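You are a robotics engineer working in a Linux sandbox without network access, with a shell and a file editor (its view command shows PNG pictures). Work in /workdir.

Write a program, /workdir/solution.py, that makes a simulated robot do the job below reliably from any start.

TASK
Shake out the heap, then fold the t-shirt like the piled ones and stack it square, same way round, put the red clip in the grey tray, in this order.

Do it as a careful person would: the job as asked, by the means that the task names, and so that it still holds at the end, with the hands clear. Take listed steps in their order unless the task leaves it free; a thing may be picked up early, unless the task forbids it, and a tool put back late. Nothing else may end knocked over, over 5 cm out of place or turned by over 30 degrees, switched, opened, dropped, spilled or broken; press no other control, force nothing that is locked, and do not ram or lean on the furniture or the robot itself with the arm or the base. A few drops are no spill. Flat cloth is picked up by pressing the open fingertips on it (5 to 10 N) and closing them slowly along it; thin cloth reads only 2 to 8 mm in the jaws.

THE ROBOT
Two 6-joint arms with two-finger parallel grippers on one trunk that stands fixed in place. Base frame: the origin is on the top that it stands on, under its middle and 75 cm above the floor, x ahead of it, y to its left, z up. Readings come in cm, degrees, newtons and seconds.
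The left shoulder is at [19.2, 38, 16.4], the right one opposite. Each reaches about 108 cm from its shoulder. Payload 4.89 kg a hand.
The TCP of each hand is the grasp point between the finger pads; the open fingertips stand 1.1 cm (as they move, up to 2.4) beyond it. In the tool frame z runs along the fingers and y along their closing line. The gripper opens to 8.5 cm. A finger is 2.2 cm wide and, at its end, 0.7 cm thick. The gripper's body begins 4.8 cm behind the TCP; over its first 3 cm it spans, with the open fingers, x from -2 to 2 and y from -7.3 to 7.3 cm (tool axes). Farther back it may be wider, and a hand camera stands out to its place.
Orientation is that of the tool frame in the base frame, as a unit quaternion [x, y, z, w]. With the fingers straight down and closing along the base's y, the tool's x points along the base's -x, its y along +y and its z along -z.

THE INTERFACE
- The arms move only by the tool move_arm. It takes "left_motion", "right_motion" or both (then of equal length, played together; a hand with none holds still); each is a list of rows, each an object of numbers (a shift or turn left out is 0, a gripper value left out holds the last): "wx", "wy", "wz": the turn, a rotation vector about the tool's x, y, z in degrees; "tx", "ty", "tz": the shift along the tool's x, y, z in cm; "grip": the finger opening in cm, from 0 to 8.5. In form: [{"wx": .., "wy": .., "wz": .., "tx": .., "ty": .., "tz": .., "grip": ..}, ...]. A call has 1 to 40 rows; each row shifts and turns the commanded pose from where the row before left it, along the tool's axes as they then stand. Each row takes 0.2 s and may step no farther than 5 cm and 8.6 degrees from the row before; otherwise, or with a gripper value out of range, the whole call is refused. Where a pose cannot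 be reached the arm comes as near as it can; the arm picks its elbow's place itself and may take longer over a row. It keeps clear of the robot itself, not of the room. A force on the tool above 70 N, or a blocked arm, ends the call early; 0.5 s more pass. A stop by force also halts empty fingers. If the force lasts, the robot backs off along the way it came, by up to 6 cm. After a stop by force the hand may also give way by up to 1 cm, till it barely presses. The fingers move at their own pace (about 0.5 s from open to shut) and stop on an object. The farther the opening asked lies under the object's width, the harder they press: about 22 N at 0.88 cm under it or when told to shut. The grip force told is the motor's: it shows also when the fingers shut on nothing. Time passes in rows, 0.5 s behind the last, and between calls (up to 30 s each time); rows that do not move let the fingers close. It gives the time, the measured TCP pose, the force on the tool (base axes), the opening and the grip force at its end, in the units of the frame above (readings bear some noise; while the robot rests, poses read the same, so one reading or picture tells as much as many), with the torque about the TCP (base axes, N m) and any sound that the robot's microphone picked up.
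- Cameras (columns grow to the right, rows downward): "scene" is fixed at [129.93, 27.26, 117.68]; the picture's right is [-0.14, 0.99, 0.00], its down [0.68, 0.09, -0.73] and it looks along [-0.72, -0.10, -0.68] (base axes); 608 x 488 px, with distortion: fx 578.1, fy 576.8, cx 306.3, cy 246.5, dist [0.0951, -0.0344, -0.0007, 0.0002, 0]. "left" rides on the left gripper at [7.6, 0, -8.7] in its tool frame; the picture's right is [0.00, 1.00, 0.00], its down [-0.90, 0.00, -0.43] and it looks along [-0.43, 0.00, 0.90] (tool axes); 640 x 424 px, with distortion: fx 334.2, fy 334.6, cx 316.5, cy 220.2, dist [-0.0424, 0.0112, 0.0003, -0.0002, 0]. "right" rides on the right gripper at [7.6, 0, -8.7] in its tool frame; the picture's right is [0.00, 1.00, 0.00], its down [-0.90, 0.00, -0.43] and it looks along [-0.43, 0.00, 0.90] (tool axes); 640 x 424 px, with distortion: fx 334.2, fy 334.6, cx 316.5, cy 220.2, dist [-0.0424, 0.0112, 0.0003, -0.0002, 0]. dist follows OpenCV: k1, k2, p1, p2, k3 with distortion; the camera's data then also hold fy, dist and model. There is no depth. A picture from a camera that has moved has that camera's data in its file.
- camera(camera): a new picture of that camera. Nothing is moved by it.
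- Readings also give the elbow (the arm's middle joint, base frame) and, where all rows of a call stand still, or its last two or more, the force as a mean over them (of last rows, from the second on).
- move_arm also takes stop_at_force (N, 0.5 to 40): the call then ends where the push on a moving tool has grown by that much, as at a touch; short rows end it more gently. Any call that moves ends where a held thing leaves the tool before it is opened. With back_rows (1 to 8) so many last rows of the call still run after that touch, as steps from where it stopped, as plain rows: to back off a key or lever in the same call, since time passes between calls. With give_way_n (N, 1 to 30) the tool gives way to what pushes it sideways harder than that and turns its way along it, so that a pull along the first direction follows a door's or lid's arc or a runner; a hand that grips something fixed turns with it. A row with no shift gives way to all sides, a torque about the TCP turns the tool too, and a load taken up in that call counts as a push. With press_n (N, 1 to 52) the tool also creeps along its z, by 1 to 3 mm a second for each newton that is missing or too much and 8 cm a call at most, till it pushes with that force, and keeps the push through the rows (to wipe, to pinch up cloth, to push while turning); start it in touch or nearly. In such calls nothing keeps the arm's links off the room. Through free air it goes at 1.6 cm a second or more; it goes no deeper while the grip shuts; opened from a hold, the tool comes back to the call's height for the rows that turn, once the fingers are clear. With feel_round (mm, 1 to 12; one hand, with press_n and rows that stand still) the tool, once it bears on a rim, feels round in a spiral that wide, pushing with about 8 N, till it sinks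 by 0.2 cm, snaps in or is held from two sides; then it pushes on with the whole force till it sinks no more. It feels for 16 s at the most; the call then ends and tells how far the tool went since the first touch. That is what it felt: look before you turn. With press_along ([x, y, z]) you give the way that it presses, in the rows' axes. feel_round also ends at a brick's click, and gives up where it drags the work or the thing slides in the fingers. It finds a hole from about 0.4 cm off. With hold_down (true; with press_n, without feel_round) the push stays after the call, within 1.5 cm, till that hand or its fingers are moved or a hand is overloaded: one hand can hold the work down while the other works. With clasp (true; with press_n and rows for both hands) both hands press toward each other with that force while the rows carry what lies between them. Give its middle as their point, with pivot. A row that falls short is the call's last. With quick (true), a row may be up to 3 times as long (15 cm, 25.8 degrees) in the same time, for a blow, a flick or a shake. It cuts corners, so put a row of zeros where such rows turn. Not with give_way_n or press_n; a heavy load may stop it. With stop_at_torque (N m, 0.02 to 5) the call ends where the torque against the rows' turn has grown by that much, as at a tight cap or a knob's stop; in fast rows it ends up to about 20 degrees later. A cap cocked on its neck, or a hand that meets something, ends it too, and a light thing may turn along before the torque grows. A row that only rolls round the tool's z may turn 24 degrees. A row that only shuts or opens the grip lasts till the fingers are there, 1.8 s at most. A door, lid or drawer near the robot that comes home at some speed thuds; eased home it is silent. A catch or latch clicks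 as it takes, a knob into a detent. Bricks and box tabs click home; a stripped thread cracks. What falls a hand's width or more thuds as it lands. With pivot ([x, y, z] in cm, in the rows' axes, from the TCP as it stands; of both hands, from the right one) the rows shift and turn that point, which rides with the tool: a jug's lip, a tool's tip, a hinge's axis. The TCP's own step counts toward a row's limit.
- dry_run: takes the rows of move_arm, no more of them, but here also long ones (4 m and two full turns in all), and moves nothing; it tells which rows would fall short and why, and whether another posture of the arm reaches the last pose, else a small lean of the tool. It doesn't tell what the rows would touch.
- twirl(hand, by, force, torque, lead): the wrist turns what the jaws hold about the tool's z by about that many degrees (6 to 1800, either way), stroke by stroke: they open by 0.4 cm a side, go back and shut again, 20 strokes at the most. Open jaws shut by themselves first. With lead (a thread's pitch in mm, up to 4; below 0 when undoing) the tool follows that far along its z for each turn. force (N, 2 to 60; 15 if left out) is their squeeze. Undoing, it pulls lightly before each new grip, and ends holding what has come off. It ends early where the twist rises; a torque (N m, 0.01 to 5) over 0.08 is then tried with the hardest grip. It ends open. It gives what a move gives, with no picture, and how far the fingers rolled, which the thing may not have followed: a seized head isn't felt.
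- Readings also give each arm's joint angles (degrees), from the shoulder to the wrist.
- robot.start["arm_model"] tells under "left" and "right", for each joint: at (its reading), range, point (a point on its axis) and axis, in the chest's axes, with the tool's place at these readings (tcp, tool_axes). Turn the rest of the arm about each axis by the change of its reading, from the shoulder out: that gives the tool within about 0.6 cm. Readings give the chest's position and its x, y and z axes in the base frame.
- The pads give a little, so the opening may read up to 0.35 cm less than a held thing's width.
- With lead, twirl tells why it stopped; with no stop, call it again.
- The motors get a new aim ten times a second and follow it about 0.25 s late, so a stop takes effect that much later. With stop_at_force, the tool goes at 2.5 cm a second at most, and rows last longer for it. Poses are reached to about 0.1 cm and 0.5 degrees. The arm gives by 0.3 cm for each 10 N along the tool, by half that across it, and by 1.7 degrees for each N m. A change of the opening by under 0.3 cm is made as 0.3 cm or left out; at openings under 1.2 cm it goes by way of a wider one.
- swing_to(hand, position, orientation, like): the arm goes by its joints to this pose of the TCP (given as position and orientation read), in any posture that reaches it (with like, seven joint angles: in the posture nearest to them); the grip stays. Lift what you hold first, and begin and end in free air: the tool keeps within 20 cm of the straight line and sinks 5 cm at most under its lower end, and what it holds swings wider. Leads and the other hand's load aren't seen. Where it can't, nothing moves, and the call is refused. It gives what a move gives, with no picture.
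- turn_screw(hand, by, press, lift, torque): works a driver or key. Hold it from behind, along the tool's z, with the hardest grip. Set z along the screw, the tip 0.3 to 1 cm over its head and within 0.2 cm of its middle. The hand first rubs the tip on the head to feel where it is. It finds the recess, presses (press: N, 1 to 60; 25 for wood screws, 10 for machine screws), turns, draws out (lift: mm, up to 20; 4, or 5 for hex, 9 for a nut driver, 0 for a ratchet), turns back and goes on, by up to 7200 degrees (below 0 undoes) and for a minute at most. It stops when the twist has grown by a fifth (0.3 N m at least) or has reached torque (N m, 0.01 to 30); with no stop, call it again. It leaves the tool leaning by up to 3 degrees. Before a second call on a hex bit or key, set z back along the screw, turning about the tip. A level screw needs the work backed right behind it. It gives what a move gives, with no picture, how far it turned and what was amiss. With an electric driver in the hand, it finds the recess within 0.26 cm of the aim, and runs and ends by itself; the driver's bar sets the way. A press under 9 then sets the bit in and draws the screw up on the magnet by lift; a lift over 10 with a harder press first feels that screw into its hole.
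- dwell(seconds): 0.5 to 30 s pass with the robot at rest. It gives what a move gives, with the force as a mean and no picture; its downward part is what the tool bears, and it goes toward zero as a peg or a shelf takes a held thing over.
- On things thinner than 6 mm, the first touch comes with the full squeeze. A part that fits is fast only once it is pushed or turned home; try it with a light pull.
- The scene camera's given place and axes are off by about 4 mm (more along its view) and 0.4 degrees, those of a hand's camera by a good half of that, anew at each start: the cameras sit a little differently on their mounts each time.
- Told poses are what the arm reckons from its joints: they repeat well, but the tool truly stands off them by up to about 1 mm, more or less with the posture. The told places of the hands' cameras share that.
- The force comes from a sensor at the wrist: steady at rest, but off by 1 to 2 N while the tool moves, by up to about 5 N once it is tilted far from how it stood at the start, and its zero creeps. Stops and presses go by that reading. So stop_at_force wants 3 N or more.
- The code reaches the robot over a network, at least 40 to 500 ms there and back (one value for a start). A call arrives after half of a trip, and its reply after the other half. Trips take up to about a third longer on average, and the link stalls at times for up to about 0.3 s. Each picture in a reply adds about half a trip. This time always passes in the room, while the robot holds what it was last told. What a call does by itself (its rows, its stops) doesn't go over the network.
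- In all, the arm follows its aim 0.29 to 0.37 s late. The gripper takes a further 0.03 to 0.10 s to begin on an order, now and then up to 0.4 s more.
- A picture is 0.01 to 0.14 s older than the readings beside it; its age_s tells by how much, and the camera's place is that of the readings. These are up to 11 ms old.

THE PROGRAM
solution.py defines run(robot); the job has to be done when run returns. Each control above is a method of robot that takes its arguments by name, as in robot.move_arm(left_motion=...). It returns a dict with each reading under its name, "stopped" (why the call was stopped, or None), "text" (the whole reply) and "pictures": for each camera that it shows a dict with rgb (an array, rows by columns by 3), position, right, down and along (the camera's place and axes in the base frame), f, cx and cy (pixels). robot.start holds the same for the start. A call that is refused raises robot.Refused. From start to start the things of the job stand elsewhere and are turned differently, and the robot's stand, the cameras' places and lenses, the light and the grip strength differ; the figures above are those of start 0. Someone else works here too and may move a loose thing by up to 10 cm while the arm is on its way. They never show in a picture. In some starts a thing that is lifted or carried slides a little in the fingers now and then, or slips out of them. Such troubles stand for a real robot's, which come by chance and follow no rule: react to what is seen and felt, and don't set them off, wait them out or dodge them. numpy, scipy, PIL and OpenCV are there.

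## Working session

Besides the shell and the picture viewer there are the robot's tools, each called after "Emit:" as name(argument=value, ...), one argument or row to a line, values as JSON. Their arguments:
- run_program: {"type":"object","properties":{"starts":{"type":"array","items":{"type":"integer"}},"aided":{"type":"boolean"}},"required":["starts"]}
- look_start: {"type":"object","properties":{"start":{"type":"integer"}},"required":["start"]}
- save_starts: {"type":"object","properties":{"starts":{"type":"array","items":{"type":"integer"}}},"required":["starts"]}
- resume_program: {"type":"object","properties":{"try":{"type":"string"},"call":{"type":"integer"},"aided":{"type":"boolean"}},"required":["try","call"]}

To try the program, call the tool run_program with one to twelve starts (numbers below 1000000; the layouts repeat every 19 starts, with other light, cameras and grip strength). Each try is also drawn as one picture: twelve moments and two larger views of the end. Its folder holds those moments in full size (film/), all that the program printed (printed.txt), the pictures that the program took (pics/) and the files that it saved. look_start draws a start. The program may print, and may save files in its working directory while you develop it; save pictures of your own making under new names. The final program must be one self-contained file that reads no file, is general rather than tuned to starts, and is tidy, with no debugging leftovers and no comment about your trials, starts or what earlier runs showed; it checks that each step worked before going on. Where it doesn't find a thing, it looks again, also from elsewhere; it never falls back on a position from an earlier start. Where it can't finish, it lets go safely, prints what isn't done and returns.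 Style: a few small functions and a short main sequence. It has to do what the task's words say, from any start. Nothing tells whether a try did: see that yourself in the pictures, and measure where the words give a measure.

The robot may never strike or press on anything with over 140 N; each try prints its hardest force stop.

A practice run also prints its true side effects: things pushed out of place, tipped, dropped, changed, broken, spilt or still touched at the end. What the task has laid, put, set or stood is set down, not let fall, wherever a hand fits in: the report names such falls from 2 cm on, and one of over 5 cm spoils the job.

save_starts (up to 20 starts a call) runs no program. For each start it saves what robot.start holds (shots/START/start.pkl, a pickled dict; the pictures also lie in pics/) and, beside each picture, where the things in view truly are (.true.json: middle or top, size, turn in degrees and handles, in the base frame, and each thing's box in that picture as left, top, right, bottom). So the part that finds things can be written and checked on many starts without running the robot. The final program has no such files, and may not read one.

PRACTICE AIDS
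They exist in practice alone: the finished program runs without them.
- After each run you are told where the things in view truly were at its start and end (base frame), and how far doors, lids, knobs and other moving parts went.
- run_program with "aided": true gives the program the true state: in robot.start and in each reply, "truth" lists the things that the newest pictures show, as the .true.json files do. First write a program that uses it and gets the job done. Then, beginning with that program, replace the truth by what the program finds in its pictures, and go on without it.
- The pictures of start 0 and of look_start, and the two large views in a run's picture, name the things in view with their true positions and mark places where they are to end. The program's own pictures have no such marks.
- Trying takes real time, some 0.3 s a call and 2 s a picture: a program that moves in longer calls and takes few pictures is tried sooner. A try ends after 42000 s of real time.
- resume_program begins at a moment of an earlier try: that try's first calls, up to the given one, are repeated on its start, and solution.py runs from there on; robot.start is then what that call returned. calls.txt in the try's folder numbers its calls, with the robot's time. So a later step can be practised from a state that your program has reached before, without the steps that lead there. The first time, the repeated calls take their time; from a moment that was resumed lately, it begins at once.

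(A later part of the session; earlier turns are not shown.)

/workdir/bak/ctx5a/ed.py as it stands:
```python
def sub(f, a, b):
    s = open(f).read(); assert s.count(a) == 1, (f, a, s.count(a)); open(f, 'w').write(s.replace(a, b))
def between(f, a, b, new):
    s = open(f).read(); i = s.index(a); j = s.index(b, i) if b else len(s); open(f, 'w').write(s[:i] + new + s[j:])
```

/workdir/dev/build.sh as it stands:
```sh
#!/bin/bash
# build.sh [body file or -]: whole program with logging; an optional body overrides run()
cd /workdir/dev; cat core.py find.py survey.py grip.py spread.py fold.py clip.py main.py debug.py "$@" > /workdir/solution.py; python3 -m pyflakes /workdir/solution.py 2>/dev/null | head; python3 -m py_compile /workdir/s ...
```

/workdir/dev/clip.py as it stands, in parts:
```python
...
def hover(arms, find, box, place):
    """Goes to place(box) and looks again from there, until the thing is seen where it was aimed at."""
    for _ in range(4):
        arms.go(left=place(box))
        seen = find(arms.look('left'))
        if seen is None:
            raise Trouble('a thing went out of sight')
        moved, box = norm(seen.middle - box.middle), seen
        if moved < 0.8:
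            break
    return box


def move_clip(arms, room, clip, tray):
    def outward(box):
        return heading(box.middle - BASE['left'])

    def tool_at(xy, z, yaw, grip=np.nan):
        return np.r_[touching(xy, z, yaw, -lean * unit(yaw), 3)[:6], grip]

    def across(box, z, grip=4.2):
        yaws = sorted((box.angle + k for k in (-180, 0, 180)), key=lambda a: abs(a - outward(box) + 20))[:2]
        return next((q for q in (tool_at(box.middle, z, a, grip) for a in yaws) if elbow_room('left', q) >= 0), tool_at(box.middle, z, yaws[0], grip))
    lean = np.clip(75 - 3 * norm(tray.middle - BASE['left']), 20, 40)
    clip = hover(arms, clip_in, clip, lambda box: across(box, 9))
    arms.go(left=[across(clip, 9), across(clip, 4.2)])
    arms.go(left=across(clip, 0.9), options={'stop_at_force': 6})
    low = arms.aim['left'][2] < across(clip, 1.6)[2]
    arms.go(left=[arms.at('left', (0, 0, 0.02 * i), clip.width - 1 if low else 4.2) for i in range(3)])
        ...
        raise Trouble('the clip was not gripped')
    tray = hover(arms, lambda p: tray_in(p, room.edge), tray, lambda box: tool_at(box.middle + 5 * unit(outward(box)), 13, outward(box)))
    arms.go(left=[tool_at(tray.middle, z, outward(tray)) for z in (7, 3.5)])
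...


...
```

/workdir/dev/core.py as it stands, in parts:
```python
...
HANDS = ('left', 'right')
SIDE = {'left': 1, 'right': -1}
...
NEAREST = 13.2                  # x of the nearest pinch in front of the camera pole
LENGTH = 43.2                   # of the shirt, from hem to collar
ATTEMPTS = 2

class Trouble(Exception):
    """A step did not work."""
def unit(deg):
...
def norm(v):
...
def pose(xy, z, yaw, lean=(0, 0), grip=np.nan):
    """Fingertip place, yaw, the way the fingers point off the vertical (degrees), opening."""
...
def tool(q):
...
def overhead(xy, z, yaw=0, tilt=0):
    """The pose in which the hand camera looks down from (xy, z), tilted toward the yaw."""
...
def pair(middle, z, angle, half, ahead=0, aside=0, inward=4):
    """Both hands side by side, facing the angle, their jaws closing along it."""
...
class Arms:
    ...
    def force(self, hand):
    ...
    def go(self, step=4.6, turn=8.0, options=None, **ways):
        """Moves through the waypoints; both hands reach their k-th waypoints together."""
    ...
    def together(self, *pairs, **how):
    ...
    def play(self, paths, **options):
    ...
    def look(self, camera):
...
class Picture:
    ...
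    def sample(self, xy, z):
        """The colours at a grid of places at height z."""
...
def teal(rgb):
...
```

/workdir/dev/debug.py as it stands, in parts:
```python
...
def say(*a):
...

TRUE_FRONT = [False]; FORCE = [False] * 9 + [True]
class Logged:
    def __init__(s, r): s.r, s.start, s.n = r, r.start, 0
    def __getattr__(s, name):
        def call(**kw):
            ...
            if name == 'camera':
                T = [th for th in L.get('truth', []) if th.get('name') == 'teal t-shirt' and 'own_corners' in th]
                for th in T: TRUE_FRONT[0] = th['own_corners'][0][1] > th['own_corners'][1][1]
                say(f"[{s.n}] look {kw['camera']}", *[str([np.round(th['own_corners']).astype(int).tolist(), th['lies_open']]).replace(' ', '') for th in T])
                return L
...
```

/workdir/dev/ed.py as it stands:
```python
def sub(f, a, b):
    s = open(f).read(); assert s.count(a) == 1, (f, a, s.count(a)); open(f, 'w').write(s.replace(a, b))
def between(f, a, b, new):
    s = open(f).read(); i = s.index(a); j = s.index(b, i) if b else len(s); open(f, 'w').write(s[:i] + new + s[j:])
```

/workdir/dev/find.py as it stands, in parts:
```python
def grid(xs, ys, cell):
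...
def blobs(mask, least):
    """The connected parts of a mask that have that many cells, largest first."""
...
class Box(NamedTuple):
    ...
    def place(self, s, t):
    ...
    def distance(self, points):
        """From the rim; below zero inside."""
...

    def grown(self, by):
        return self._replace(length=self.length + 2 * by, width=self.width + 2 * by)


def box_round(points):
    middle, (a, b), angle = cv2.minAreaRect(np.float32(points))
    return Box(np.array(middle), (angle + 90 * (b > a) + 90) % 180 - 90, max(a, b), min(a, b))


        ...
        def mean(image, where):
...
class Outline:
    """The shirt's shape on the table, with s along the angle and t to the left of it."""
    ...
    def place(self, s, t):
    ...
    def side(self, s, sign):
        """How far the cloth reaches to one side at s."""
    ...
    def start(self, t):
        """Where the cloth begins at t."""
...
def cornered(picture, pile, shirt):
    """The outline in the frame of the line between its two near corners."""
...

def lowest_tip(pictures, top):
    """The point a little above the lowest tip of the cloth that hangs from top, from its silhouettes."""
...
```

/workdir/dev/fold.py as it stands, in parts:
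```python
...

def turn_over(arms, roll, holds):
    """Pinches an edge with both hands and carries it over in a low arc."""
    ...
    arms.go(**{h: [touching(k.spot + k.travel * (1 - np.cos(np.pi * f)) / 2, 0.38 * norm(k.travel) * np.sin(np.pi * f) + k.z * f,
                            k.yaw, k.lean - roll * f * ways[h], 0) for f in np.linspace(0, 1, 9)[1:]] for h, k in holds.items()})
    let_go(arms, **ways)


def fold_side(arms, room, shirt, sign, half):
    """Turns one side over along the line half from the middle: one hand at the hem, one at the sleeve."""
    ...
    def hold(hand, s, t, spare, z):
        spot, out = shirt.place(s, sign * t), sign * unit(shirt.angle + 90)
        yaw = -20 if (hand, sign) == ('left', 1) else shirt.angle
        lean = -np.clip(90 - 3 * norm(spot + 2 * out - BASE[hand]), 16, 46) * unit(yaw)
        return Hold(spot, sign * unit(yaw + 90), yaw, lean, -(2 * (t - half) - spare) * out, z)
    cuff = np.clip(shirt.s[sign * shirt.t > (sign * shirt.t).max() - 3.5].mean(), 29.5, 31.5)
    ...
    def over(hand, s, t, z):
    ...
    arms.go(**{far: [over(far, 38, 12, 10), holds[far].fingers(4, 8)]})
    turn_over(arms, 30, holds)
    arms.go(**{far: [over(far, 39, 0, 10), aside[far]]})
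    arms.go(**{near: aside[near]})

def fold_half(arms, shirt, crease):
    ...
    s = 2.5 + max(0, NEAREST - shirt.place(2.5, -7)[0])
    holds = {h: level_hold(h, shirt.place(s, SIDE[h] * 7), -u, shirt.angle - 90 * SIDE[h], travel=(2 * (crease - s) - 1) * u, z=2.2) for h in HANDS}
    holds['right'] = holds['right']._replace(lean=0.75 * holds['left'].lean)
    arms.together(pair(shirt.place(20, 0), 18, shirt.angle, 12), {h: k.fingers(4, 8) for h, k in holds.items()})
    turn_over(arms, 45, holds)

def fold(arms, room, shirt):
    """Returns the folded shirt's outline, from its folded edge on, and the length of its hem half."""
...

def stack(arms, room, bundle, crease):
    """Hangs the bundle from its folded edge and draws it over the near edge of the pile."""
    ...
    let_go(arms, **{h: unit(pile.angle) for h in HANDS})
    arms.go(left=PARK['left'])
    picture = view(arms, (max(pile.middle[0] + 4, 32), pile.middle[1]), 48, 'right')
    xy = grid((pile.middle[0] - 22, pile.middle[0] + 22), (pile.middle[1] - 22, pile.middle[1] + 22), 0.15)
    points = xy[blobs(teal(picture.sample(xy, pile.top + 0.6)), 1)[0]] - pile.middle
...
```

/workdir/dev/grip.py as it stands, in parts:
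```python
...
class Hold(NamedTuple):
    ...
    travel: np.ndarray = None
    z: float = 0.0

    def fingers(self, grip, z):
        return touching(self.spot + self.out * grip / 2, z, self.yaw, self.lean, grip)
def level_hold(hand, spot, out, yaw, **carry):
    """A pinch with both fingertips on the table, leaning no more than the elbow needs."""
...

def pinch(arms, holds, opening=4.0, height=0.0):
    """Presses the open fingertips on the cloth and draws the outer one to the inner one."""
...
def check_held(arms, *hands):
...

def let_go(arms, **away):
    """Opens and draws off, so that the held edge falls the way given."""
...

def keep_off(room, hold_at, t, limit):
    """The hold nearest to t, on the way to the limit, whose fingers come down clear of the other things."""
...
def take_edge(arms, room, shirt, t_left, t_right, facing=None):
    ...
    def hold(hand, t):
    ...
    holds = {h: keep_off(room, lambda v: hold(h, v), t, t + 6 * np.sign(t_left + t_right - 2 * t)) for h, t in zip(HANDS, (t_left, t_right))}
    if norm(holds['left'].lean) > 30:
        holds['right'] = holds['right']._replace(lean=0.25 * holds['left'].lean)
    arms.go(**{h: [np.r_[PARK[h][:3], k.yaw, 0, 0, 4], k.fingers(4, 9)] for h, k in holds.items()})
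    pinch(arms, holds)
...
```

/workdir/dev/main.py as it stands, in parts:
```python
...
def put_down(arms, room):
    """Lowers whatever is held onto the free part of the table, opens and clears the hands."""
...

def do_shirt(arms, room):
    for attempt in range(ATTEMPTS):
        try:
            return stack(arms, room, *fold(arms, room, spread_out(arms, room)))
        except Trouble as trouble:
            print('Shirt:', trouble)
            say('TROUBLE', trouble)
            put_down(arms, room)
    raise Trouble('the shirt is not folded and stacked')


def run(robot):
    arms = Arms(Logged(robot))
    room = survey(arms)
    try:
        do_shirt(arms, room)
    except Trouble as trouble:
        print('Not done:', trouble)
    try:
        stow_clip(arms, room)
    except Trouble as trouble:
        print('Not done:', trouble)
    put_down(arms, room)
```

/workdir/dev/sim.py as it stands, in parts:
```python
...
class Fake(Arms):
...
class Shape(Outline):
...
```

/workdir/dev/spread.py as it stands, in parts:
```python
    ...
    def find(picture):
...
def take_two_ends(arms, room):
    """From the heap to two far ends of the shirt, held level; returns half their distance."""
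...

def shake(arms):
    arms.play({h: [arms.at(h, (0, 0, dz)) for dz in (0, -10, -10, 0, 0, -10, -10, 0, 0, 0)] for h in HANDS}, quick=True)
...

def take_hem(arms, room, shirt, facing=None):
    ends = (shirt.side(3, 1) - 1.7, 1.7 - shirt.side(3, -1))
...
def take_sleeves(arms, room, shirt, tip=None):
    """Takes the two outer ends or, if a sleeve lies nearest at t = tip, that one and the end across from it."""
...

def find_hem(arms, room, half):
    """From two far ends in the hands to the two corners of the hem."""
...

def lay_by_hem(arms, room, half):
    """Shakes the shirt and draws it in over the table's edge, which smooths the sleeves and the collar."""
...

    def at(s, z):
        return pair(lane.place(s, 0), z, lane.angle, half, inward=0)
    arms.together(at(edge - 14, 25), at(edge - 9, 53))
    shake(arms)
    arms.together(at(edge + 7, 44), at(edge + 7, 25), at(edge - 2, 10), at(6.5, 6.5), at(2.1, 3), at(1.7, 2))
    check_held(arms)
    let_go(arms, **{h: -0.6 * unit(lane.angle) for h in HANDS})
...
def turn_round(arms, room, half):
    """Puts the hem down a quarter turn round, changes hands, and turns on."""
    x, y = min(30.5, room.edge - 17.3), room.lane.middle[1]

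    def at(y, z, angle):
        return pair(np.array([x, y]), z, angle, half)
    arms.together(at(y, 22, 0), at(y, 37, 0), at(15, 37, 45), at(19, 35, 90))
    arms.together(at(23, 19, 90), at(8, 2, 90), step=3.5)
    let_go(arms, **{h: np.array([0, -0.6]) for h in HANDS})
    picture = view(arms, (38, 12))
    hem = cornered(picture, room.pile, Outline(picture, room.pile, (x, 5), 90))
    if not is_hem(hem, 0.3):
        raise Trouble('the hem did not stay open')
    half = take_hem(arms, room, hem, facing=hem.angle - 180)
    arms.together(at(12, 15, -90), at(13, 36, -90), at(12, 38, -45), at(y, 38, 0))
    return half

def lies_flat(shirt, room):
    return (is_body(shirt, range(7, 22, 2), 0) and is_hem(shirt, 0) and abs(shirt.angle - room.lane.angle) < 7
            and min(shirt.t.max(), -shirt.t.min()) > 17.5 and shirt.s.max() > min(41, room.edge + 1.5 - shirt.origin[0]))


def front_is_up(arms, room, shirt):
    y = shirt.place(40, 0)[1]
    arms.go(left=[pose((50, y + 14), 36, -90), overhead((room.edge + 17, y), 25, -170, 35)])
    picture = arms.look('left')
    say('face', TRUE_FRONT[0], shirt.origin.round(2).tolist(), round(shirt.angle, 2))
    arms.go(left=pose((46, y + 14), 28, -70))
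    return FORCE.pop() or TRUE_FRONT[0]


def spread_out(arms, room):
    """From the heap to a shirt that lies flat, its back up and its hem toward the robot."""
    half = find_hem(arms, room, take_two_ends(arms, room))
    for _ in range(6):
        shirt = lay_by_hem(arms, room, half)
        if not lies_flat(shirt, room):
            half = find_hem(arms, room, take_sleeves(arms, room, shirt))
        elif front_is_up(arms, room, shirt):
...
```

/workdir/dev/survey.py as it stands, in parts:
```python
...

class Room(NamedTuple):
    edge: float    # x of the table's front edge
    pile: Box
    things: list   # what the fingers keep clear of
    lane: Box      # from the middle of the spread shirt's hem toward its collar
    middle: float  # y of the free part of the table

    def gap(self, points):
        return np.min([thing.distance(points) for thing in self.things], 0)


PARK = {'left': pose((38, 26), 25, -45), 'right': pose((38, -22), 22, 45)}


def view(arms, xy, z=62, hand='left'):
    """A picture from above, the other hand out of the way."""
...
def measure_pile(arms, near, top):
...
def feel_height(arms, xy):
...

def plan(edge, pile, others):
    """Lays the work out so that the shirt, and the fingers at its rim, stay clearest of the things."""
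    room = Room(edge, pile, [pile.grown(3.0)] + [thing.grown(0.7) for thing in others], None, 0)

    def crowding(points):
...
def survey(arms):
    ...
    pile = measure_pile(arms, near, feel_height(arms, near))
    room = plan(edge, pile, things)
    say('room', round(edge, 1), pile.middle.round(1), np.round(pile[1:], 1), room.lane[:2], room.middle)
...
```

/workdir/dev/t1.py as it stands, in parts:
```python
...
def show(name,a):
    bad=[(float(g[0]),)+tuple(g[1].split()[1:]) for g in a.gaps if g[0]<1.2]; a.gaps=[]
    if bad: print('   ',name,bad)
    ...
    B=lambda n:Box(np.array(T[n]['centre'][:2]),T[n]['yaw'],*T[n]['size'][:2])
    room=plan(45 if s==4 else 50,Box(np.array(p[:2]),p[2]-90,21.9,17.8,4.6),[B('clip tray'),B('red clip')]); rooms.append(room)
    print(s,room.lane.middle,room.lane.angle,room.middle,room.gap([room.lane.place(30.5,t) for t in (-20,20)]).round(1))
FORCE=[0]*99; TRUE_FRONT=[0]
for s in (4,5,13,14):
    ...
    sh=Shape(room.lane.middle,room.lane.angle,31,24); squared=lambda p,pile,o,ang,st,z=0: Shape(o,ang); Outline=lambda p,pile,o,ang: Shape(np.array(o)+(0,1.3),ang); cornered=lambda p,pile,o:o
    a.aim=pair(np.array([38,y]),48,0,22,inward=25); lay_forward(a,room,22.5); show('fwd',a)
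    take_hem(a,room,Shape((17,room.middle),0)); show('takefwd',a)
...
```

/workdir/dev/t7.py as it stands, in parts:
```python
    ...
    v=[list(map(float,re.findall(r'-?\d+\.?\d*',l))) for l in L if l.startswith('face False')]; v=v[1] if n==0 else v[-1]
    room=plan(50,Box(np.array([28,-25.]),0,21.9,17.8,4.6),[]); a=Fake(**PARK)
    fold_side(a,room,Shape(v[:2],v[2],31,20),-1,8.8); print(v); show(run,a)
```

View /workdir/view/a.png

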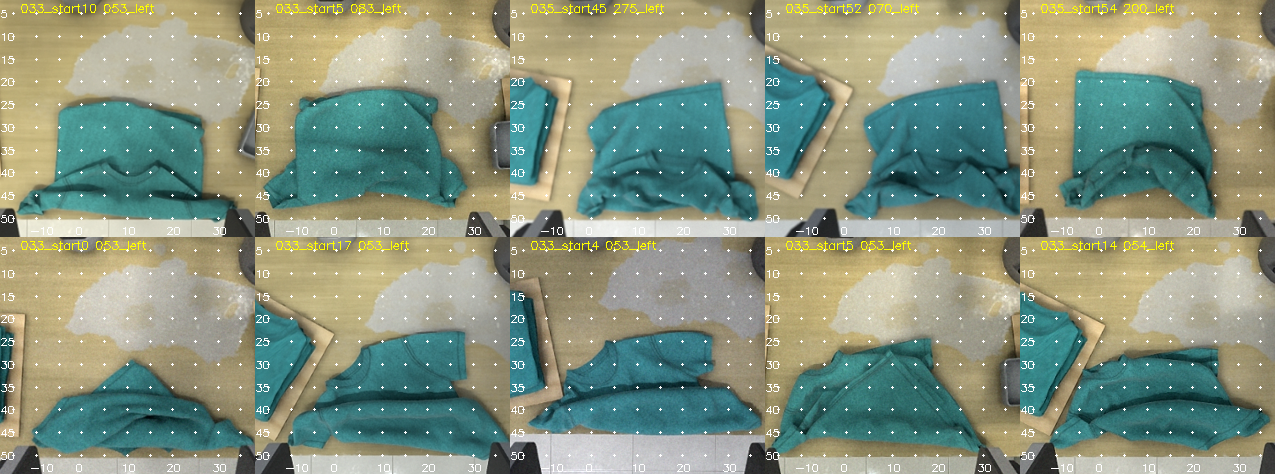

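```bash
cd /workdir/dev && cat > e2.py <<'EOF'
from ed import *
sub('core.py', 'ATTEMPTS = 2', 'ATTEMPTS = 3')
sub('core.py', "LENGTH = 43.2                   # of the shirt, from hem to collar\n", "LENGTH, WIDTH = 43.2, 31.4      # of the shirt's body as it lies\n")
# ---- room
between('survey.py', 'class Room(', 'PARK =', '''class Room(NamedTuple):
    edge: float           # x of the table's front edge
    pile: Box
    others: list          # the tray and the clip
    lane: Box = None      # from the middle of the spread shirt's hem toward its collar
    middle: float = None  # y of the free part of the table

    def gap(self, points):
        """How far the points are from the pile's board and the other things."""
        return np.min([self.pile.distance(points) - 3] + [thing.distance(points) - 0.7 for thing in self.others], 0)


''')
sub('survey.py', '''def plan(edge, pile, others):
    """Lays the work out so that the shirt, and the fingers at its rim, stay clearest of the things."""
    room = Room(edge, pile, [pile.grown(3.0)] + [thing.grown(0.7) for thing in others], None, 0)
''', '''def plan(room):
    """Lays the work out so that the shirt, and the fingers at its rim, stay clearest of the things."""
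    edge = room.edge
''')
sub('survey.py', 'room = plan(edge, pile, things)', 'room = plan(Room(edge, pile, things))')
open('survey.py', 'a').write('''

def survey_again(arms, room):
    """The room with the pile where it is now, unless the shirt blurs its outline."""
    pile = measure_pile(arms, room.pile.middle, room.pile.top)
    say('pile again', pile.middle.round(1), np.round(pile[1:], 1))
    clear = abs(pile.length - room.pile.length) < 1 and abs(pile.width - room.pile.width) < 1 and unit(pile.angle) @ unit(room.pile.angle) > 0
    return plan(room._replace(pile=pile)) if clear else room
''')
between('find.py', '\n    def grown(', '\n\ndef box_round', '')
sub('find.py', 'def lowest_tip(', '''def shows_front(picture, shirt):
    """Whether the front's low neckline runs across the cloth, well short of the shirt's end."""
    st = grid((22, 48), (-3.5, 3.5), 0.1)
    rgb = picture.sample(shirt.place(st[..., :1], st[..., 1:]), 0.3)
    neck = int(np.median(teal(rgb).sum(0)))
    if neck < 150:
        raise Trouble('the collar does not lie flat')
    shade = cv2.GaussianBlur(np.log(rgb[..., 1] + 4.0), (0, 0), sigmaX=3, sigmaY=1.2)
    dark = cv2.GaussianBlur(shade, (0, 0), sigmaX=0.1, sigmaY=5) - shade

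    def darkest_line(band):
        total = np.zeros(len(band))
        for column in band.T:
            total = ndimage.maximum_filter1d(total, 3) + column
        return total.max() / band.shape[1]
    say('neckline', neck, round(darkest_line(dark[neck - 85:neck - 29]) - darkest_line(dark[neck - 146:neck - 90]), 3))
    return darkest_line(dark[neck - 85:neck - 29]) - darkest_line(dark[neck - 146:neck - 90]) > 0.022


def lowest_tip(''')
# ---- grip
sub('grip.py', "    z: float = 0.0\n", "    z: float = 0.0\n    roll: float = 0.0\n")
sub('grip.py', '''    if norm(holds['left'].lean) > 30:
        holds['right'] = holds['right']._replace(lean=0.25 * holds['left'].lean)
''', '''    holds['right'] = make_way(holds['left'], holds['right'])
''')
sub('grip.py', 'def pinch(', '''def make_way(left, right):
    """The right hand's pinch, leaning with the left one as far as the wrists need."""
    def wrist(hold):
        p, R = tool(hold.fingers(4, 0))
        return p - R.apply([0, 0, 22])
    along = left.lean @ unit(right.yaw) * unit(right.yaw)
    holds = [right._replace(lean=right.lean + f * (along - right.lean)) for f in np.arange(0, 0.9, 0.1)]
    return next((k for k in holds if norm(wrist(k) - wrist(left)) > 18), holds[-1])


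def pinch(''')
# ---- spread
between('spread.py', 'def shake(', 'def take_hem(', '''def shake(arms, at, half, limit):
    """Draws the hands apart until the cloth is taut and shakes it; returns half their distance."""
    arms.together(at(half))
    if half < limit - 0.5:
        arms.together(at(limit), options={'stop_at_force': 4})
        say('stretch', round(half, 1), round(norm((arms.aim['left'] - arms.aim['right'])[:3]) / 2, 1), arms.force('left').round(1), arms.force('right').round(1))
        half = max(half, norm((arms.aim['left'] - arms.aim['right'])[:3]) / 2 - 0.6)
        arms.together(at(half))
    arms.play({h: [arms.at(h, (0, 0, dz)) for dz in (0, -10, -10, 0, 0, -10, -10, 0, 0, 0)] for h in HANDS}, quick=True)
    check_held(arms)
    return half


def lay_forward(arms, room, half, first):
    """Shakes the shirt and lays it so that what hangs lowest lies nearest to the robot."""
    def at(x, z, ahead, half, inward=10):
        return pair(np.array([x, room.middle]), z, 0, half, ahead, inward=inward)
    half = shake(arms, lambda half: at(room.edge - 12, 48, 0, half, 25), half, 22.5)
    near, far = 13 + 0.5 * max(room.middle - 12, 0), room.edge - 3.5
    if first:
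        way, step = ((near, 43, -30), (near, 41, -30), (near + 6, 32, -20), (far, 2, 0)), 3.5
    else:
        way, step = ((near, 44, -30), (near, 39, -30), (far - 8.5, 24, -10), (far, 4, 0), (far, 2.5, 0)), 4.6
    arms.together(*(at(*point, half) for point in way), step=step)
    let_go(arms, **{h: np.array([0.2, 0.5 * SIDE[h]]) for h in HANDS})
    return view(arms, (38, room.middle))


def is_hem(shirt):
    """Whether the near edge is as long as the hem and ends in two square corners."""
    half = (shirt.side(1.5, 1) + shirt.side(1.5, -1)) / 2
    ends = [shirt.start(t) for t in np.linspace(2 - half, half - 2, 5)]
    flare = [(shirt.side(s, sign) - half) / s for s in (5, 8) for sign in (1, -1)]
    say('hem', shirt.origin.round(1), round(shirt.angle, 1), round(half, 1), np.round(ends, 1), np.round(flare, 2), round(shirt.area))
    return abs(2 * half - WIDTH + 1) < 3.5 and -2.5 < min(ends) and max(ends) < 1 and np.abs(flare).max() < 0.33


''')
between('spread.py', 'def find_hem(', 'def lay_by_hem(', '''def find_hem(arms, room, half, first):
    """From two far ends in the hands to the two corners of the hem."""
    for lays_left in (2, 1, 0):
        picture = lay_forward(arms, room, half, first)
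        shirt = Outline(picture, room.pile, (10, room.middle), 0)
        hem = cornered(picture, room.pile, shirt)
        if is_hem(hem) and abs(hem.angle) < 32 and shirt.area > 720:
            return take_hem(arms, room, hem)
        if not lays_left or (shirt.area < 720 and not first):
            break
        tip = shirt.t[shirt.s < shirt.s.min() + 2].mean() if first and shirt.area < 830 else None
        half, first = take_sleeves(arms, room, shirt, tip), False
    raise Trouble('the hem did not come to lie open')


''')
sub('spread.py', '''    def at(s, z):
        return pair(lane.place(s, 0), z, lane.angle, half, inward=0)
    arms.together(at(edge - 14, 25), at(edge - 9, 53))
    shake(arms)
    arms.together(at(edge + 7, 44), at(edge + 7, 25), at(edge - 2, 10), at(6.5, 6.5), at(2.1, 3), at(1.7, 2))
''', '''    def at(s, z, half):
        return pair(lane.place(s, 0), z, lane.angle, half, inward=0)
    arms.together(at(edge - 14, 25, half))
    half = shake(arms, lambda half: at(edge - 9, 53, half), half, 15.5)
    arms.together(*(at(s, z, half) for s, z in ((edge + 7, 44), (edge + 7, 25), (edge - 2, 10), (6.5, 6.5), (2.1, 3), (1.7, 2))))
''')
sub('spread.py', '''    def at(y, z, angle):
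        return pair(np.array([x, y]), z, angle, half)
    arms.together(at(y, 22, 0), at(y, 37, 0), at(15, 37, 45), at(19, 35, 90))
    arms.together(at(23, 19, 90), at(8, 2, 90), step=3.5)
''', '''    def at(y, z, angle, ahead=0):
        return pair(np.array([x, y]), z, angle, half, ahead)
    arms.together(at(y, 22, 0), at(y, 45, 0), at(16, 45, 45, 30), at(23, 45, 90, 50))
    arms.together(at(24, 34, 90, 40), at(24, 18, 90, 20), at(8, 2, 90), step=3.5)
''')
sub('spread.py', 'if not is_hem(hem, 0.3):', 'if not is_hem(hem):')
between('spread.py', 'def lies_flat(', 'def spread_out(', '''def lies_flat(shirt, room):
    """Whether the body is a full rectangle, with a sleeve out on each side and the collar beyond."""
    sides = np.array([shirt.side(s, sign) for s in range(2, 22, 2) for sign in (1, -1)])
    ends = [shirt.start(t) for t in (-13.5, -7, 0, 7, 13.5)]
    say('flat', shirt.origin.round(1), round(shirt.angle, 1), sides.min().round(1), sides.max().round(1), np.round(ends, 1), 'reach', round(shirt.t.min(), 1), round(shirt.t.max(), 1), round(shirt.s.max(), 1), round(shirt.area))
    return (abs(sides - WIDTH / 2).max() < 1.4 and np.ptp(ends) < 2 and abs(shirt.angle - room.lane.angle) < 7
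            and min(shirt.t.max(), -shirt.t.min()) > 17.5 and shirt.s.max() > min(41, room.edge + 1.5 - shirt.origin[0]))


def front_is_up(arms, room, shirt):
    y = shirt.place(40, 0)[1]
    arms.go(left=[pose((50, y + 14), 36, -90), overhead((room.edge + 17, y), 25, -170, 35)])
    picture = arms.look('left')
    say('face', shows_front(picture, shirt), shirt.origin.round(2).tolist(), round(shirt.angle, 2))
    arms.go(left=pose((46, y + 14), 28, -70))
    return shows_front(picture, shirt)


''')
sub('spread.py', 'find_hem(arms, room, take_two_ends(arms, room))', 'find_hem(arms, room, take_two_ends(arms, room), True)')
sub('spread.py', 'find_hem(arms, room, take_sleeves(arms, room, shirt))', 'find_hem(arms, room, take_sleeves(arms, room, shirt), False)')
# ---- fold
sub('fold.py', 'def turn_over(arms, roll, holds):', 'def turn_over(arms, holds):')
sub('fold.py', 'k.lean - roll * f * ways[h]', 'k.lean - k.roll * f * ways[h]')
sub('fold.py', "yaw = -20 if (hand, sign) == ('left', 1) else shirt.angle", "yaw = -20 * sign if hand == near else shirt.angle")
sub('fold.py', "-(2 * (t - half) - spare) * out, z)", "-(2 * (t - half) - spare) * out, z, 24 if hand == near else 30)")
sub('fold.py', "    turn_over(arms, 30, holds)\n    arms.go(**{far: [over(far, 39, 0, 10), aside[far]]})\n",
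    "    turn_over(arms, holds)\n    arms.go(**{far: [over(far, 39, 0, 10), aside[far]], near: over(near, 3, 3, 10)})\n")
sub('fold.py', "z=2.2) for h in HANDS}", "z=2.2, roll=45) for h in HANDS}")
sub('fold.py', "turn_over(arms, 45, holds)", "turn_over(arms, holds)")
between('fold.py', "    arms.go(left=PARK['left'])\n    picture", None, '''    arms.go(left=PARK['left'])
    check_stacked(view(arms, (max(pile.middle[0] + 4, 32), pile.middle[1]), 48, 'right'), pile)
''')
sub('fold.py', 'def stack(', '''def check_stacked(picture, pile):
    xy = grid((pile.middle[0] - 22, pile.middle[0] + 22), (pile.middle[1] - 22, pile.middle[1] + 22), 0.15)
    points = np.vstack([xy[blob] for blob in blobs(teal(picture.sample(xy, pile.top + 0.6)), 200)] or [xy[0]]) - pile.middle
    s, t = points @ unit(pile.angle), points @ unit(pile.angle + 90)
    beyond = np.array([-s.min(), s.max(), -t.min(), t.max()]) - np.repeat([pile.length, pile.width], 2) / 2
    say('beyond', beyond.round(1))
    if abs(beyond).max() > 2.7:
        raise Trouble('the shirt does not lie square on the pile')


def unstack(arms, room):
    """Lifts the shirt if it lies on the pile."""
    height = feel_height(arms, room.pile.middle)
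    say('pile height', round(height, 2), round(room.pile.top, 2))
    if height > room.pile.top + 0.4:
        pinch(arms, {'right': level_hold('right', room.pile.middle + (0, 2), unit(-90), 0)}, height=height)
        arms.go(right=arms.at('right', (0, 0, 34)))


def stack(''')
# ---- clip
sub('clip.py', '''        seen = find(arms.look('left'))
        if seen is None:
            raise Trouble('a thing went out of sight')
        moved, box''', '''        seen = find(arms.look('left')) or box
        moved, box''')
sub('clip.py', 'box.middle + 5 * unit(outward(box))', 'box.middle + 8 * unit(outward(box))')
# ---- main
between('main.py', 'def do_shirt(', None, '''def do_shirt(arms, room):
    for attempt in range(ATTEMPTS):
        try:
            if attempt:
                room = survey_again(arms, room)
                unstack(arms, room)
                put_down(arms, room)
            return stack(arms, room, *fold(arms, room, spread_out(arms, room)))
        except Trouble as trouble:
            print('Starting on the shirt again:', trouble)
            say('TROUBLE', trouble)
            put_down(arms, room)
    raise Trouble('the shirt is not folded and stacked')


def run(robot):
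    arms = Arms(Logged(robot))
    try:
        room = survey(arms)
    except Trouble as trouble:
        return print('Nothing is done:', trouble)
    for job in (do_shirt, stow_clip):
        try:
            job(arms, room)
        except Trouble as trouble:
            print('Not done:', trouble)
    put_down(arms, room)
''')
sub('debug.py', "TRUE_FRONT = [False]; FORCE = [False] * 9 + [True]\n", "")
sub('debug.py', "                for th in T: TRUE_FRONT[0] = th['own_corners'][0][1] > th['own_corners'][1][1]\n", "")
sub('t7.py', "plan(50,Box(np.array([28,-25.]),0,21.9,17.8,4.6),[])", "plan(Room(50,Box(np.array([28,-25.]),0,21.9,17.8,4.6),[]))")
sub('t1.py', "room=plan(45 if s==4 else 50,Box(np.array(p[:2]),p[2]-90,21.9,17.8,4.6),[B('clip tray'),B('red clip')])", "room=plan(Room(45 if s==4 else 50,Box(np.array(p[:2]),p[2]-90,21.9,17.8,4.6),[B('clip tray'),B('red clip')]))")
sub('t1.py', "FORCE=[0]*99; TRUE_FRONT=[0]", "shows_front=lambda p,s:0")
sub('t1.py', "lay_forward(a,room,22.5)", "lay_forward(a,room,21,True); a.aim=pair(np.array([38,y]),48,0,22,inward=25); lay_forward(a,room,21,False)")
sub('t1.py', "    print(s,room.lane", "    0 and print(s,room.lane")
sub('t1.py', "if g[0]<1.2]", "if g[0]<2]")
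EOF
python3 e2.py && ./build.sh && python3 t7.py && python3 t1.py
```

```text
[10.0, 12.5, 0.0]
035_start41 [(3.6, '2/8', 'r.cam-pole', 'L[41,-3,5,0,-16,-8]', 'R[12,0,3,20,-15,-11]'), (2.2, '5/5', 'l.shoulder-r.bar', 'L[41,14,10,0,-16,-30]', 'R[12,12,10,20,-15,-29]'), (3.9, '1/8', 'l.shoulder-r.bar', 'L[43,14,10,0,-16,-22]', 'R[12,11,10,20,-15,-23]')]
[11.39, 13.17, 3.24]
035_start45 [(1.8, '5/5', 'l.shoulder-r.bar', 'L[42,17,10,3,-14,-31]', 'R[14,12,10,20,-14,-29]'), (3.5, '1/8', 'l.shoulder-r.bar', 'L[44,16,10,3,-15,-23]', 'R[14,12,10,20,-14,-23]')]
[9.99, 13.78, 1.0]
035_start52 [(3.9, '5/6', 'r.cam-pole', 'L[41,-3,0,1,-16,0]', 'R[12,0,0,20,-15,-5]'), (3.2, '8/8', 'l.upper-r.w3', 'L[41,13,2,1,-15,-30]', 'R[12,10,2,20,-15,-29]'), (0.7, '5/5', 'l.shoulder-r.bar', 'L[41,16,10,1,-15,-30]', 'R[12,13,10,20,-15,-29]'), (2.4, '1/8', 'l.shoulder-r.bar', 'L[43,16,10,1,-16,-23]', 'R[12,12,10,20,-15,-23]')]
[11.1, 12.47, 0.35]
033_start17 [(2.9, '5/5', 'l.shoulder-r.bar', 'L[42,15,10,0,-16,-30]', 'R[13,11,10,20,-15,-29]')]
[11.0, 9.15, -0.68]
035_start39 []
[10.8, 10.48, 1.94]
035_start42 []
layout 4
    turn [(1.5, '4/25', 'r.w2-pole', 'L[42,12,15,-180,-4,0]', 'R[14,12,15,0,4,0]')]
layout 5
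    half [(1.9, '3/3', 'r.bar-foot', 'L[12,16,0,-90,0,10]', 'R[12,2,0,90,0,8]'), (1.8, '1/6', 'r.bar-foot', 'L[12,16,0,-90,0,10]', 'R[12,2,0,90,0,8]')]
layout 13
    half [(1.1, '21/21', 'l.w3-r.w3', 'L[12,20,8,-84,-3,24]', 'R[13,6,8,96,-2,15]')]
layout 14
    half [(1.6, '22/22', 'l.w3-r.w3', 'L[12,20,8,-89,-1,23]', 'R[12,6,8,91,0,15]')]
```

```bash
cd /workdir/dev && cat > e3.py <<'EOF'
from ed import *
between('grip.py', 'def let_go(', 'def keep_off(', '''def let_go(arms, unroll=0, **away):
    """Opens and draws off, so that the held edge falls the way given."""
    steps = ((0.3, 0.2, 1.5), (0.8, 0.5, 3), (1.6, 1.2, 3), (3, 4, 3), (3, 8, 3))
    arms.go(**{h: [arms.at(h, (*(d * u), up), grip) + np.r_[0, 0, 0, 0, unroll * up / 8 * u, 0] for d, up, grip in steps] for h, u in away.items()})


''')
sub('fold.py', "    let_go(arms, **ways)\n", "    let_go(arms, 16, **ways)\n")
sub('fold.py', "shirt.place(s, SIDE[h] * 7)", "shirt.place(s, SIDE[h] * 7.3)")
sub('fold.py', "lean=0.75 * holds", "lean=0.85 * holds")
between('spread.py', "    x, y = min(30.5", "    let_go(arms, **{h: np.array([0, -0.6])", '''    x, y = min(30.5, room.edge - 17.3), room.lane.middle[1]

    def at(x, y, z, angle, ahead=0):
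        return pair(np.array([x, y]), z, angle, half, ahead)
    arms.together(at(31, y, 22, 0), at(31, y, 45, 0), at(31, 16, 45, 45, 30), at(x, 23, 45, 90, 50))
    arms.together(at(x, 24, 34, 90, 40), at(x, 24, 18, 90, 20), at(x, 8, 2, 90), step=3.5)
''')
sub('spread.py', "at(12, 15, -90), at(13, 36, -90), at(12, 38, -45), at(y, 38, 0))", "at(31, 12, 15, -90), at(31, 13, 36, -90), at(31, 12, 38, -45), at(31, y, 38, 0))")
sub('t1.py', "if g[0]<2]", "if g[0]<2.5]")
EOF
python3 e3.py && ./build.sh && python3 t7.py | grep -v '^\[' | cut -c1-260 && python3 t1.py | cut -c1-300 && python3 mock.py 033_start17 && grep -v '^\[' /tmp/mock/log.txt | cut -c1-150 | head -30
```

```text
035_start41 [(3.6, '2/8', 'r.cam-pole', 'L[41,-3,5,0,-16,-8]', 'R[12,0,3,20,-15,-11]')]
035_start45 [(3.9, '2/5', 'l.upper-r.w3', 'L[42,15,3,3,-14,-30]', 'R[14,10,2,20,-14,-28]')]
035_start52 [(3.9, '5/6', 'r.cam-pole', 'L[41,-3,0,1,-16,0]', 'R[12,0,0,20,-15,-5]'), (3.2, '8/8', 'l.upper-r.w3', 'L[41,13,2,1,-15,-30]', 'R[12,10,2,20,-15,-29]'), (2.9, '4/5', 'l.shoulder-r.bar', 'L[41,16,6,1,-16,-22]', 'R[12,13,6,20,-15,-21]')]
033_start17 []
035_start39 []
035_start42 []
layout 4
    take [(2.4, '1/6', 'r.bar-foot', 'L[11,25,0,-90,0,30]', 'R[11,-3,0,90,0,6]')]
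    half [(2.4, '21/21', 'r.bar-pole', 'L[12,18,8,-90,0,18]', 'R[12,4,8,90,0,14]'), (2.4, '1/1', 'r.bar-pole', 'L[12,18,5,-90,0,16]', 'R[12,4,5,90,0,14]'), (2.0, '3/3', 'r.bar-foot', 'L[12,18,0,-90,0,16]', 'R[12,4,0,90,0,14]'), (1.9, '1/6', 'r.bar-foot', 'L[12,18,0,-90,0,16]', 'R[12,4,0,90,0,14]')]
layout 5
    half [(2.2, '20/20', 'r.bar-pole', 'L[12,16,8,-90,-1,13]', 'R[12,2,8,90,0,8]'), (2.2, '1/1', 'r.bar-pole', 'L[12,16,5,-90,0,10]', 'R[12,2,5,90,0,8]'), (1.9, '3/3', 'r.bar-foot', 'L[12,16,0,-90,0,10]', 'R[12,2,0,90,0,8]'), (1.7, '1/6', 'r.bar-foot', 'L[12,16,0,-90,0,10]', 'R[12,2,0,90,0,8]')]
layout 13
layout 14
    hem [(2.4, '4/5', 'r.bar-pole', 'L[11,28,6,-89,-14,31]', 'R[11,-2,6,91,0,0]')]
    take [(2.4, '3/3', 'r.bar-foot', 'L[11,27,1,-89,-1,34]', 'R[12,-1,0,91,0,10]'), (2.3, '1/6', 'r.bar-foot', 'L[11,27,0,-89,-1,34]', 'R[12,-1,0,91,0,10]')]
    left [(2.3, '7/8', 'l.w3-r.cam', 'L[13,18,3,-20,-43,36]', 'R[42,14,5,1,-16,26]'), (1.9, '6/6', 'l.w3-r.cam', 'L[13,14,10,-20,-43,23]', 'R[42,10,10,1,-16,14]')]
    half [(2.4, '1/6', 'r.bar-foot', 'L[12,20,0,-89,0,20]', 'R[12,6,0,91,0,17]')]
tray score 0.077
pile ends 0.059 0.018
room 50.2 [ 28.9 -17.2] [-28.2  22.1  18.    4.4] (array([11. , 12.5]), 0) 16.5
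tip [43.9  4.5 43.2] 26.1
tip [44.5 14.5 24.8] 43.3
stretch 21.7 22.5 [0. 0. 0.] [0. 0. 0.]
hem [32.3  9.4] 27.1 21.3 [-0.2 -4.  -6.8 -4.8 -1. ] [-0.58  0.62 -0.51 -0.21] 792
stretch 16.9 22.5 [0. 0. 0.] [0. 0. 0.]
hem [16.8 11.6] 0.0 15.3 [-0.2 -1.  -1.4 -1.  -0. ] [-0.1   0.1  -0.06  0.01] 1031
stretch 13.9 15.5 [0. 0. 0.] [0. 0. 0.]
flat [11.  12.5] 0.4 15.2 15.8 [0.4 0.2 0.2 0.2 0.2] reach -21.0 19.0 42.6 1320
neckline 204 -0.001
face False [11.0, 12.47] 0.35
neckline 204 -0.001
strip [10.6 12.3] 0.9 [9.4, 9.4, 9.4, 9.4, 9.4, 9.4, 9.4, 9.2, 9.4, 9.2, 9.2, 9.2, 9.2, 9.2, 9.2, 9.2, 9.2, 9.0] -9.4 9.4
bundle [31.2 12.6] 0.9 20.2 -9.8 9.6 21.4 [np.float64(-0.0), np.float64(-0.0), np.float64(0.2)]
pile ends 0.06 0.018
beyond [ 2.  -0.1  1.9  0.8]
tray score 0.078
clip and tray Box(middle=array([40.20999527, 61.41999817]), angle=0.0, length=5.599997520446777, width=3.100001811981201, top=0.0) Box(middle=array([2
clip Box(middle=array([40.34999847, 61.63999939]), angle=0.0, length=5.799999237060547, width=2.9000015258789062, top=0.0) True 1.9000015258789062 0
trouble the clip was not gripped
tray score 0.058
tray score 0.061
clip and tray Box(middle=array([29.61799622, 51.46589661]), angle=23.025501251220703, length=5.6600341796875, width=2.809309959411621, top=0.0) Box(mi
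```

```bash
cd /workdir/dev && cat > e4.py <<'EOF'
from ed import *
sub('grip.py', "def let_go(arms, unroll=0, **away):", "def let_go(arms, unroll=None, **away):")
sub('grip.py', "so that the held edge falls the way given.", "so that the held edge falls the way given; one hand may unroll as it rises.")
sub('grip.py', "unroll * up / 8 * u", "2 * up * u * (h == unroll)")
sub('fold.py', "def turn_over(arms, holds):", "def turn_over(arms, holds, unroll=None):")
sub('fold.py', "let_go(arms, 16, **ways)", "let_go(arms, unroll, **ways)")
sub('fold.py', "    turn_over(arms, holds)\n    arms.go(**{far", "    turn_over(arms, holds, near)\n    arms.go(**{far")
EOF
python3 e4.py && python3 t7.py | grep -v '^\[' | cut -c1-260 && python3 t1.py | grep -e left -e right | cut -c1-300; grep -n -e '^room' -e '^\[5[3-9]\]' -e '^\[6[0-8]\]' ../runs/035_start50/log.txt | cut -c1-140; sed -n '58,62p' ../runs/035_start50/calls.txt | cut -c1-100
```

```text
035_start41 [(3.6, '2/8', 'r.cam-pole', 'L[41,-3,5,0,-16,-8]', 'R[12,0,3,20,-15,-11]'), (3.6, '4/5', 'l.shoulder-r.bar', 'L[41,14,6,0,-16,-30]', 'R[12,12,6,20,-15,-21]')]
035_start45 [(3.3, '4/5', 'l.shoulder-r.bar', 'L[42,17,6,3,-14,-31]', 'R[14,12,6,20,-14,-21]')]
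035_start52 [(3.9, '5/6', 'r.cam-pole', 'L[41,-3,0,1,-16,0]', 'R[12,0,0,20,-15,-5]'), (3.2, '8/8', 'l.upper-r.w3', 'L[41,13,2,1,-15,-30]', 'R[12,10,2,20,-15,-29]'), (2.2, '5/5', 'l.shoulder-r.bar', 'L[41,16,10,1,-15,-30]', 'R[12,13,10,20,-15,-13]'), (3.7, '1/8
033_start17 []
035_start39 []
035_start42 []
    left [(2.3, '7/8', 'l.w3-r.cam', 'L[13,18,3,-20,-43,36]', 'R[42,14,5,1,-16,26]'), (1.9, '4/6', 'l.w3-r.cam', 'L[13,14,6,-20,-43,31]', 'R[42,10,6,1,-17,30]')]
13:room 49.8 [ 31.  -27.2] [18.9 21.8 17.6  4.6] (array([11., 11.]), 0) 12.0
64:[53] t=112 L17.9,19.2,11.5 F-0 w4.05 R41.4,-4.2,11.3 F0 w4.05 
65:[54] t=113 L17.9,19.2,7.5 F-0 w4.05 R41.4,-4.2,7.3 F0 w4.05 
66:[55] t=115 L17.9,19.1,2.7 F2 w4.05 R41.5,-4.1,2.5 F5 w4.05 
67:[56] t=117 L19.9,19.1,2.8 F8 w0.19 R43.4,-4.1,2.7 F6 w0.24 
68:[57] t=118 L20.1,19.0,17.6 F-2 w0.19 R43.4,-4.2,17.5 F-1 w0.24 
69:[58] t=121 L37.8,29.9,50.2 F1 w0.19 R37.7,-5.9,50.3 F-1 w0.24 
70:[59] t=124 L37.8,29.9,50.1 F1 w0.19 R37.7,-5.9,50.3 F-0 w0.24 
71:[60] t=129 L46.3,29.2,4.9 F1 w0.19 R46.3,-5.4,5.0 F0 w0.24 
72:[61] t=131 L46.9,30.8,12.9 F0 w3.05 R46.8,-6.9,12.9 F-0 w2.97 
73:[62] t=135 L41.2,12.1,50.8 F0 w8.53 R37.8,-22.0,24.5 F-0 w2.97 
74:[63] look left [[[30,18,1],[44,32,2],[25,18,0],[45,-8,1]],0.38]
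78:[64] t=140 L25.0,16.9,11.2 F-0 w4.05 R40.8,-5.5,11.3 F0 w4.08 
79:[65] t=141 L25.0,16.9,7.3 F1 w4.05 R40.8,-5.5,7.3 F1 w4.08 
80:[66] t=142 L25.0,16.9,2.6 F8 w4.05 R40.8,-5.5,2.5 F2 w4.08 
81:[67] t=144 L27.0,16.9,2.8 F8 w0.27 R42.8,-5.5,2.6 F5 w0.27 
82:[68] t=146 L27.1,16.9,17.5 F-0 w0.27 R42.8,-5.5,17.4 F-1 w0.27 
58 121.2 s move_arm
59 123.8 s move_arm
60 129.2 s move_arm
61 130.9 s move_arm
62 134.9 s move_arm
```

```bash
cd /workdir/dev && cat > t8.py <<'EOF'
exec(open('sim.py').read())
src=open('fold.py').read()
for rn,rf in ((30,30),(24,30),(24,24),(24,20)):
    exec(src.replace('24 if hand == near else 30',f'{rn} if hand == near else {rf}'))
    for v in ([10,12.5,0],[11.1,12.47,0.35],[10,13.8,1],[11.4,13.2,3.2],[11,9,0]):
        room=plan(Room(50,Box(np.array([28,-25.]),0,21.9,17.8,4.6),[])); out=[]
        for sign in (-1,1):
            a=Fake(**PARK); fold_side(a,room,Shape(v[:2],v[2],31,20),sign,8.8); g=min(a.gaps); out.append((float(g[0]),g[1].split()[2]))
        print(rn,rf,v,out)
EOF
python3 t8.py
cat > b1.py <<'EOF'
def run(robot):
    arms = Arms(Logged(robot))
    room = plan(Room(49.8, Box(np.array([31, -27.2]), 18.9, 21.8, 17.6, 4.6), []))._replace(middle=12.0)
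    shirt = lay_by_hem(arms, room, find_hem(arms, room, 17.9, False))
    say(lies_flat(shirt, room), front_is_up(arms, room, shirt))
    shirt = lay_by_hem(arms, room, turn_round(arms, room, take_hem(arms, room, shirt)))
    say(lies_flat(shirt, room), front_is_up(arms, room, shirt))
EOF
./build.sh b1.py
```

```text
30 30 [10, 12.5, 0] [(2.9, 'l.upper-r.w2'), (2.3, 'l.w3-r.cam')]
30 30 [11.1, 12.47, 0.35] [(3.5, 'l.upper-r.w2'), (2.9, 'l.w3-r.cam')]
30 30 [10, 13.8, 1] [(1.5, 'l.shoulder-r.bar'), (2.0, 'l.w3-r.cam')]
30 30 [11.4, 13.2, 3.2] [(2.6, 'l.upper-r.w2'), (2.5, 'l.w3-r.cam')]
30 30 [11, 9, 0] [(4.6, 'r.cam-pole'), (4.7, 'l.w3-r.w2')]
24 30 [10, 12.5, 0] [(3.6, 'r.cam-pole'), (2.3, 'l.w3-r.cam')]
24 30 [11.1, 12.47, 0.35] [(4.2, 'l.shoulder-r.bar'), (2.8, 'l.w3-r.cam')]
24 30 [10, 13.8, 1] [(2.2, 'l.shoulder-r.bar'), (1.9, 'l.w3-r.cam')]
24 30 [11.4, 13.2, 3.2] [(3.0, 'l.shoulder-r.bar'), (2.2, 'l.w3-r.cam')]
24 30 [11, 9, 0] [(4.7, 'r.cam-pole'), (4.9, 'l.cam-shoulder')]
24 24 [10, 12.5, 0] [(3.6, 'r.cam-pole'), (2.2, 'l.w3-r.cam')]
24 24 [11.1, 12.47, 0.35] [(4.7, 'l.shoulder-r.bar'), (2.8, 'l.w2-r.cam')]
24 24 [10, 13.8, 1] [(2.7, 'l.shoulder-r.bar'), (1.8, 'l.w3-r.cam')]
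24 24 [11.4, 13.2, 3.2] [(3.5, 'l.shoulder-r.bar'), (2.2, 'l.w3-r.cam')]
24 24 [11, 9, 0] [(4.7, 'r.cam-pole'), (4.8, 'l.w3-r.w2')]
24 20 [10, 12.5, 0] [(3.6, 'r.cam-pole'), (2.2, 'l.w3-r.cam')]
24 20 [11.1, 12.47, 0.35] [(4.8, 'r.cam-pole'), (2.8, 'l.w2-r.cam')]
24 20 [10, 13.8, 1] [(3.1, 'l.shoulder-r.bar'), (2.0, 'l.w3-r.cam')]
24 20 [11.4, 13.2, 3.2] [(3.9, 'l.shoulder-r.bar'), (2.4, 'l.w3-r.cam')]
24 20 [11, 9, 0] [(4.7, 'r.cam-pole'), (4.8, 'l.w3-r.w2')]
```

Emit:
resume_program(
  try="035_start50",
  call=57,
  aided=true,
)

```text
start 50: the program crashed; ended at 139 s after 8 calls; force stops 0; side effects: none; picture: runs/036_start50/film.png
truly, at the start (base frame, cm): teal t-shirt middle [26.9, 10.1, 3.7], its own corners (two of the hem, then the upper outer ends) [[18.9, 10.1, 0.2], [26.3, 11.3, 0.1], [31.8, 0.7, 0.1], [21.5, 18.3, 0.1]], the middle of its top edge [35.2, 8.8, 0.5], 19% lying open; red clip middle [31.6, 48.8, 1.6], turned 83.0 degrees; grey tray top [21.4, 43.1, 1.0], turned 96.0 degrees; washcloth middle [17.0, 59.8, 2.2], its own corners [[18.1, 64.6, 0.3], [10.9, 55.8, 0.3], [20.4, 57.7, 3.9], [26.3, 66.8, 0.3]], 28% lying open; clip tray middle [21.4, 43.1, 2.0], turned 96.0 degrees; returns board middle [26.6, 43.7, 0.3], turned 96.0 degrees; folded teal t-shirt middle [30.7, -27.5, 3.7], turned 108.0 degrees; folded teal t-shirt middle [30.4, -27.0, 1.6], turned 106.0 degrees; stock board middle [31.2, -26.8, 0.3], turned 107.0 degrees
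truly, at the end (base frame, cm): teal t-shirt middle [42.5, 11.1, 1.6], its own corners (two of the hem, then the upper outer ends) [[35.8, 18.2, 0.9], [43.0, 34.6, 0.2], [28.1, 18.7, 0.5], [44.1, -10.8, 0.4]], the middle of its top edge [43.3, -2.4, 0.2], 41% lying open; red clip middle [31.6, 48.8, 1.6], turned 83.0 degrees; grey tray top [21.4, 43.1, 1.0], turned 96.0 degrees; folded teal t-shirt middle [30.7, -27.5, 3.7], turned 108.0 degrees; folded teal t-shirt middle [30.4, -27.0, 1.6], turned 106.0 degrees; stock board middle [31.2, -26.8, 0.3], turned 107.0 degrees; left drawer of the table middle [30.2, -26.0, -9.5], slid to 0.0 (shut 0.0, open 31.0)
truly, parts that move: left drawer of the table slides from 0 (shut) to 310 (open) mm: 0 at the start, 0 to 0 on the way, 0 at the end; right drawer of the table slides from 0 (shut) to 310 (open) mm: 0 at the start, 0 to 0 on the way, 0 at the end; brown mailer left outer wall turns from 90 (shut) to 0 (open) degrees: -0 at the start, -0 to -0 on the way, -0 at the end; brown mailer left inner wall turns from 90 (shut) to 0 (open) degrees: 0 at the start, 0 to 0 on the way, 0 at the end; brown mailer left front ear turns from 90 (shut) to 0 (open) degrees: -0 at the start, -0 to -0 on the way, -0 at the end; brown mailer front wall turns from 90 (shut) to 0 (open) degrees: 0 at the start, 0 to 0 on the way, 0 at the end; brown mailer right inner wall turns from 90 (shut) to 0 (open) degrees: 0 at the start, 0 to 0 on the way, 0 at the end; brown mailer right outer wall turns from 90 (shut) to 0 (open) degrees: -0 at the start, -0 to -0 on the way, -0 at the end
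Traceback (most recent call last):
  File "solution.py", line 1067, in run
    shirt = lay_by_hem(arms, room, find_hem(arms, room, 17.9, False))
                                   ~~~~~~~~^^^^^^^^^^^^^^^^^^^^^^^^^
  File "solution.py", line 754, in find_hem
    raise Trouble('the hem did not come to lie open')
<run_path>.Trouble: the hem did not come to lie open
```

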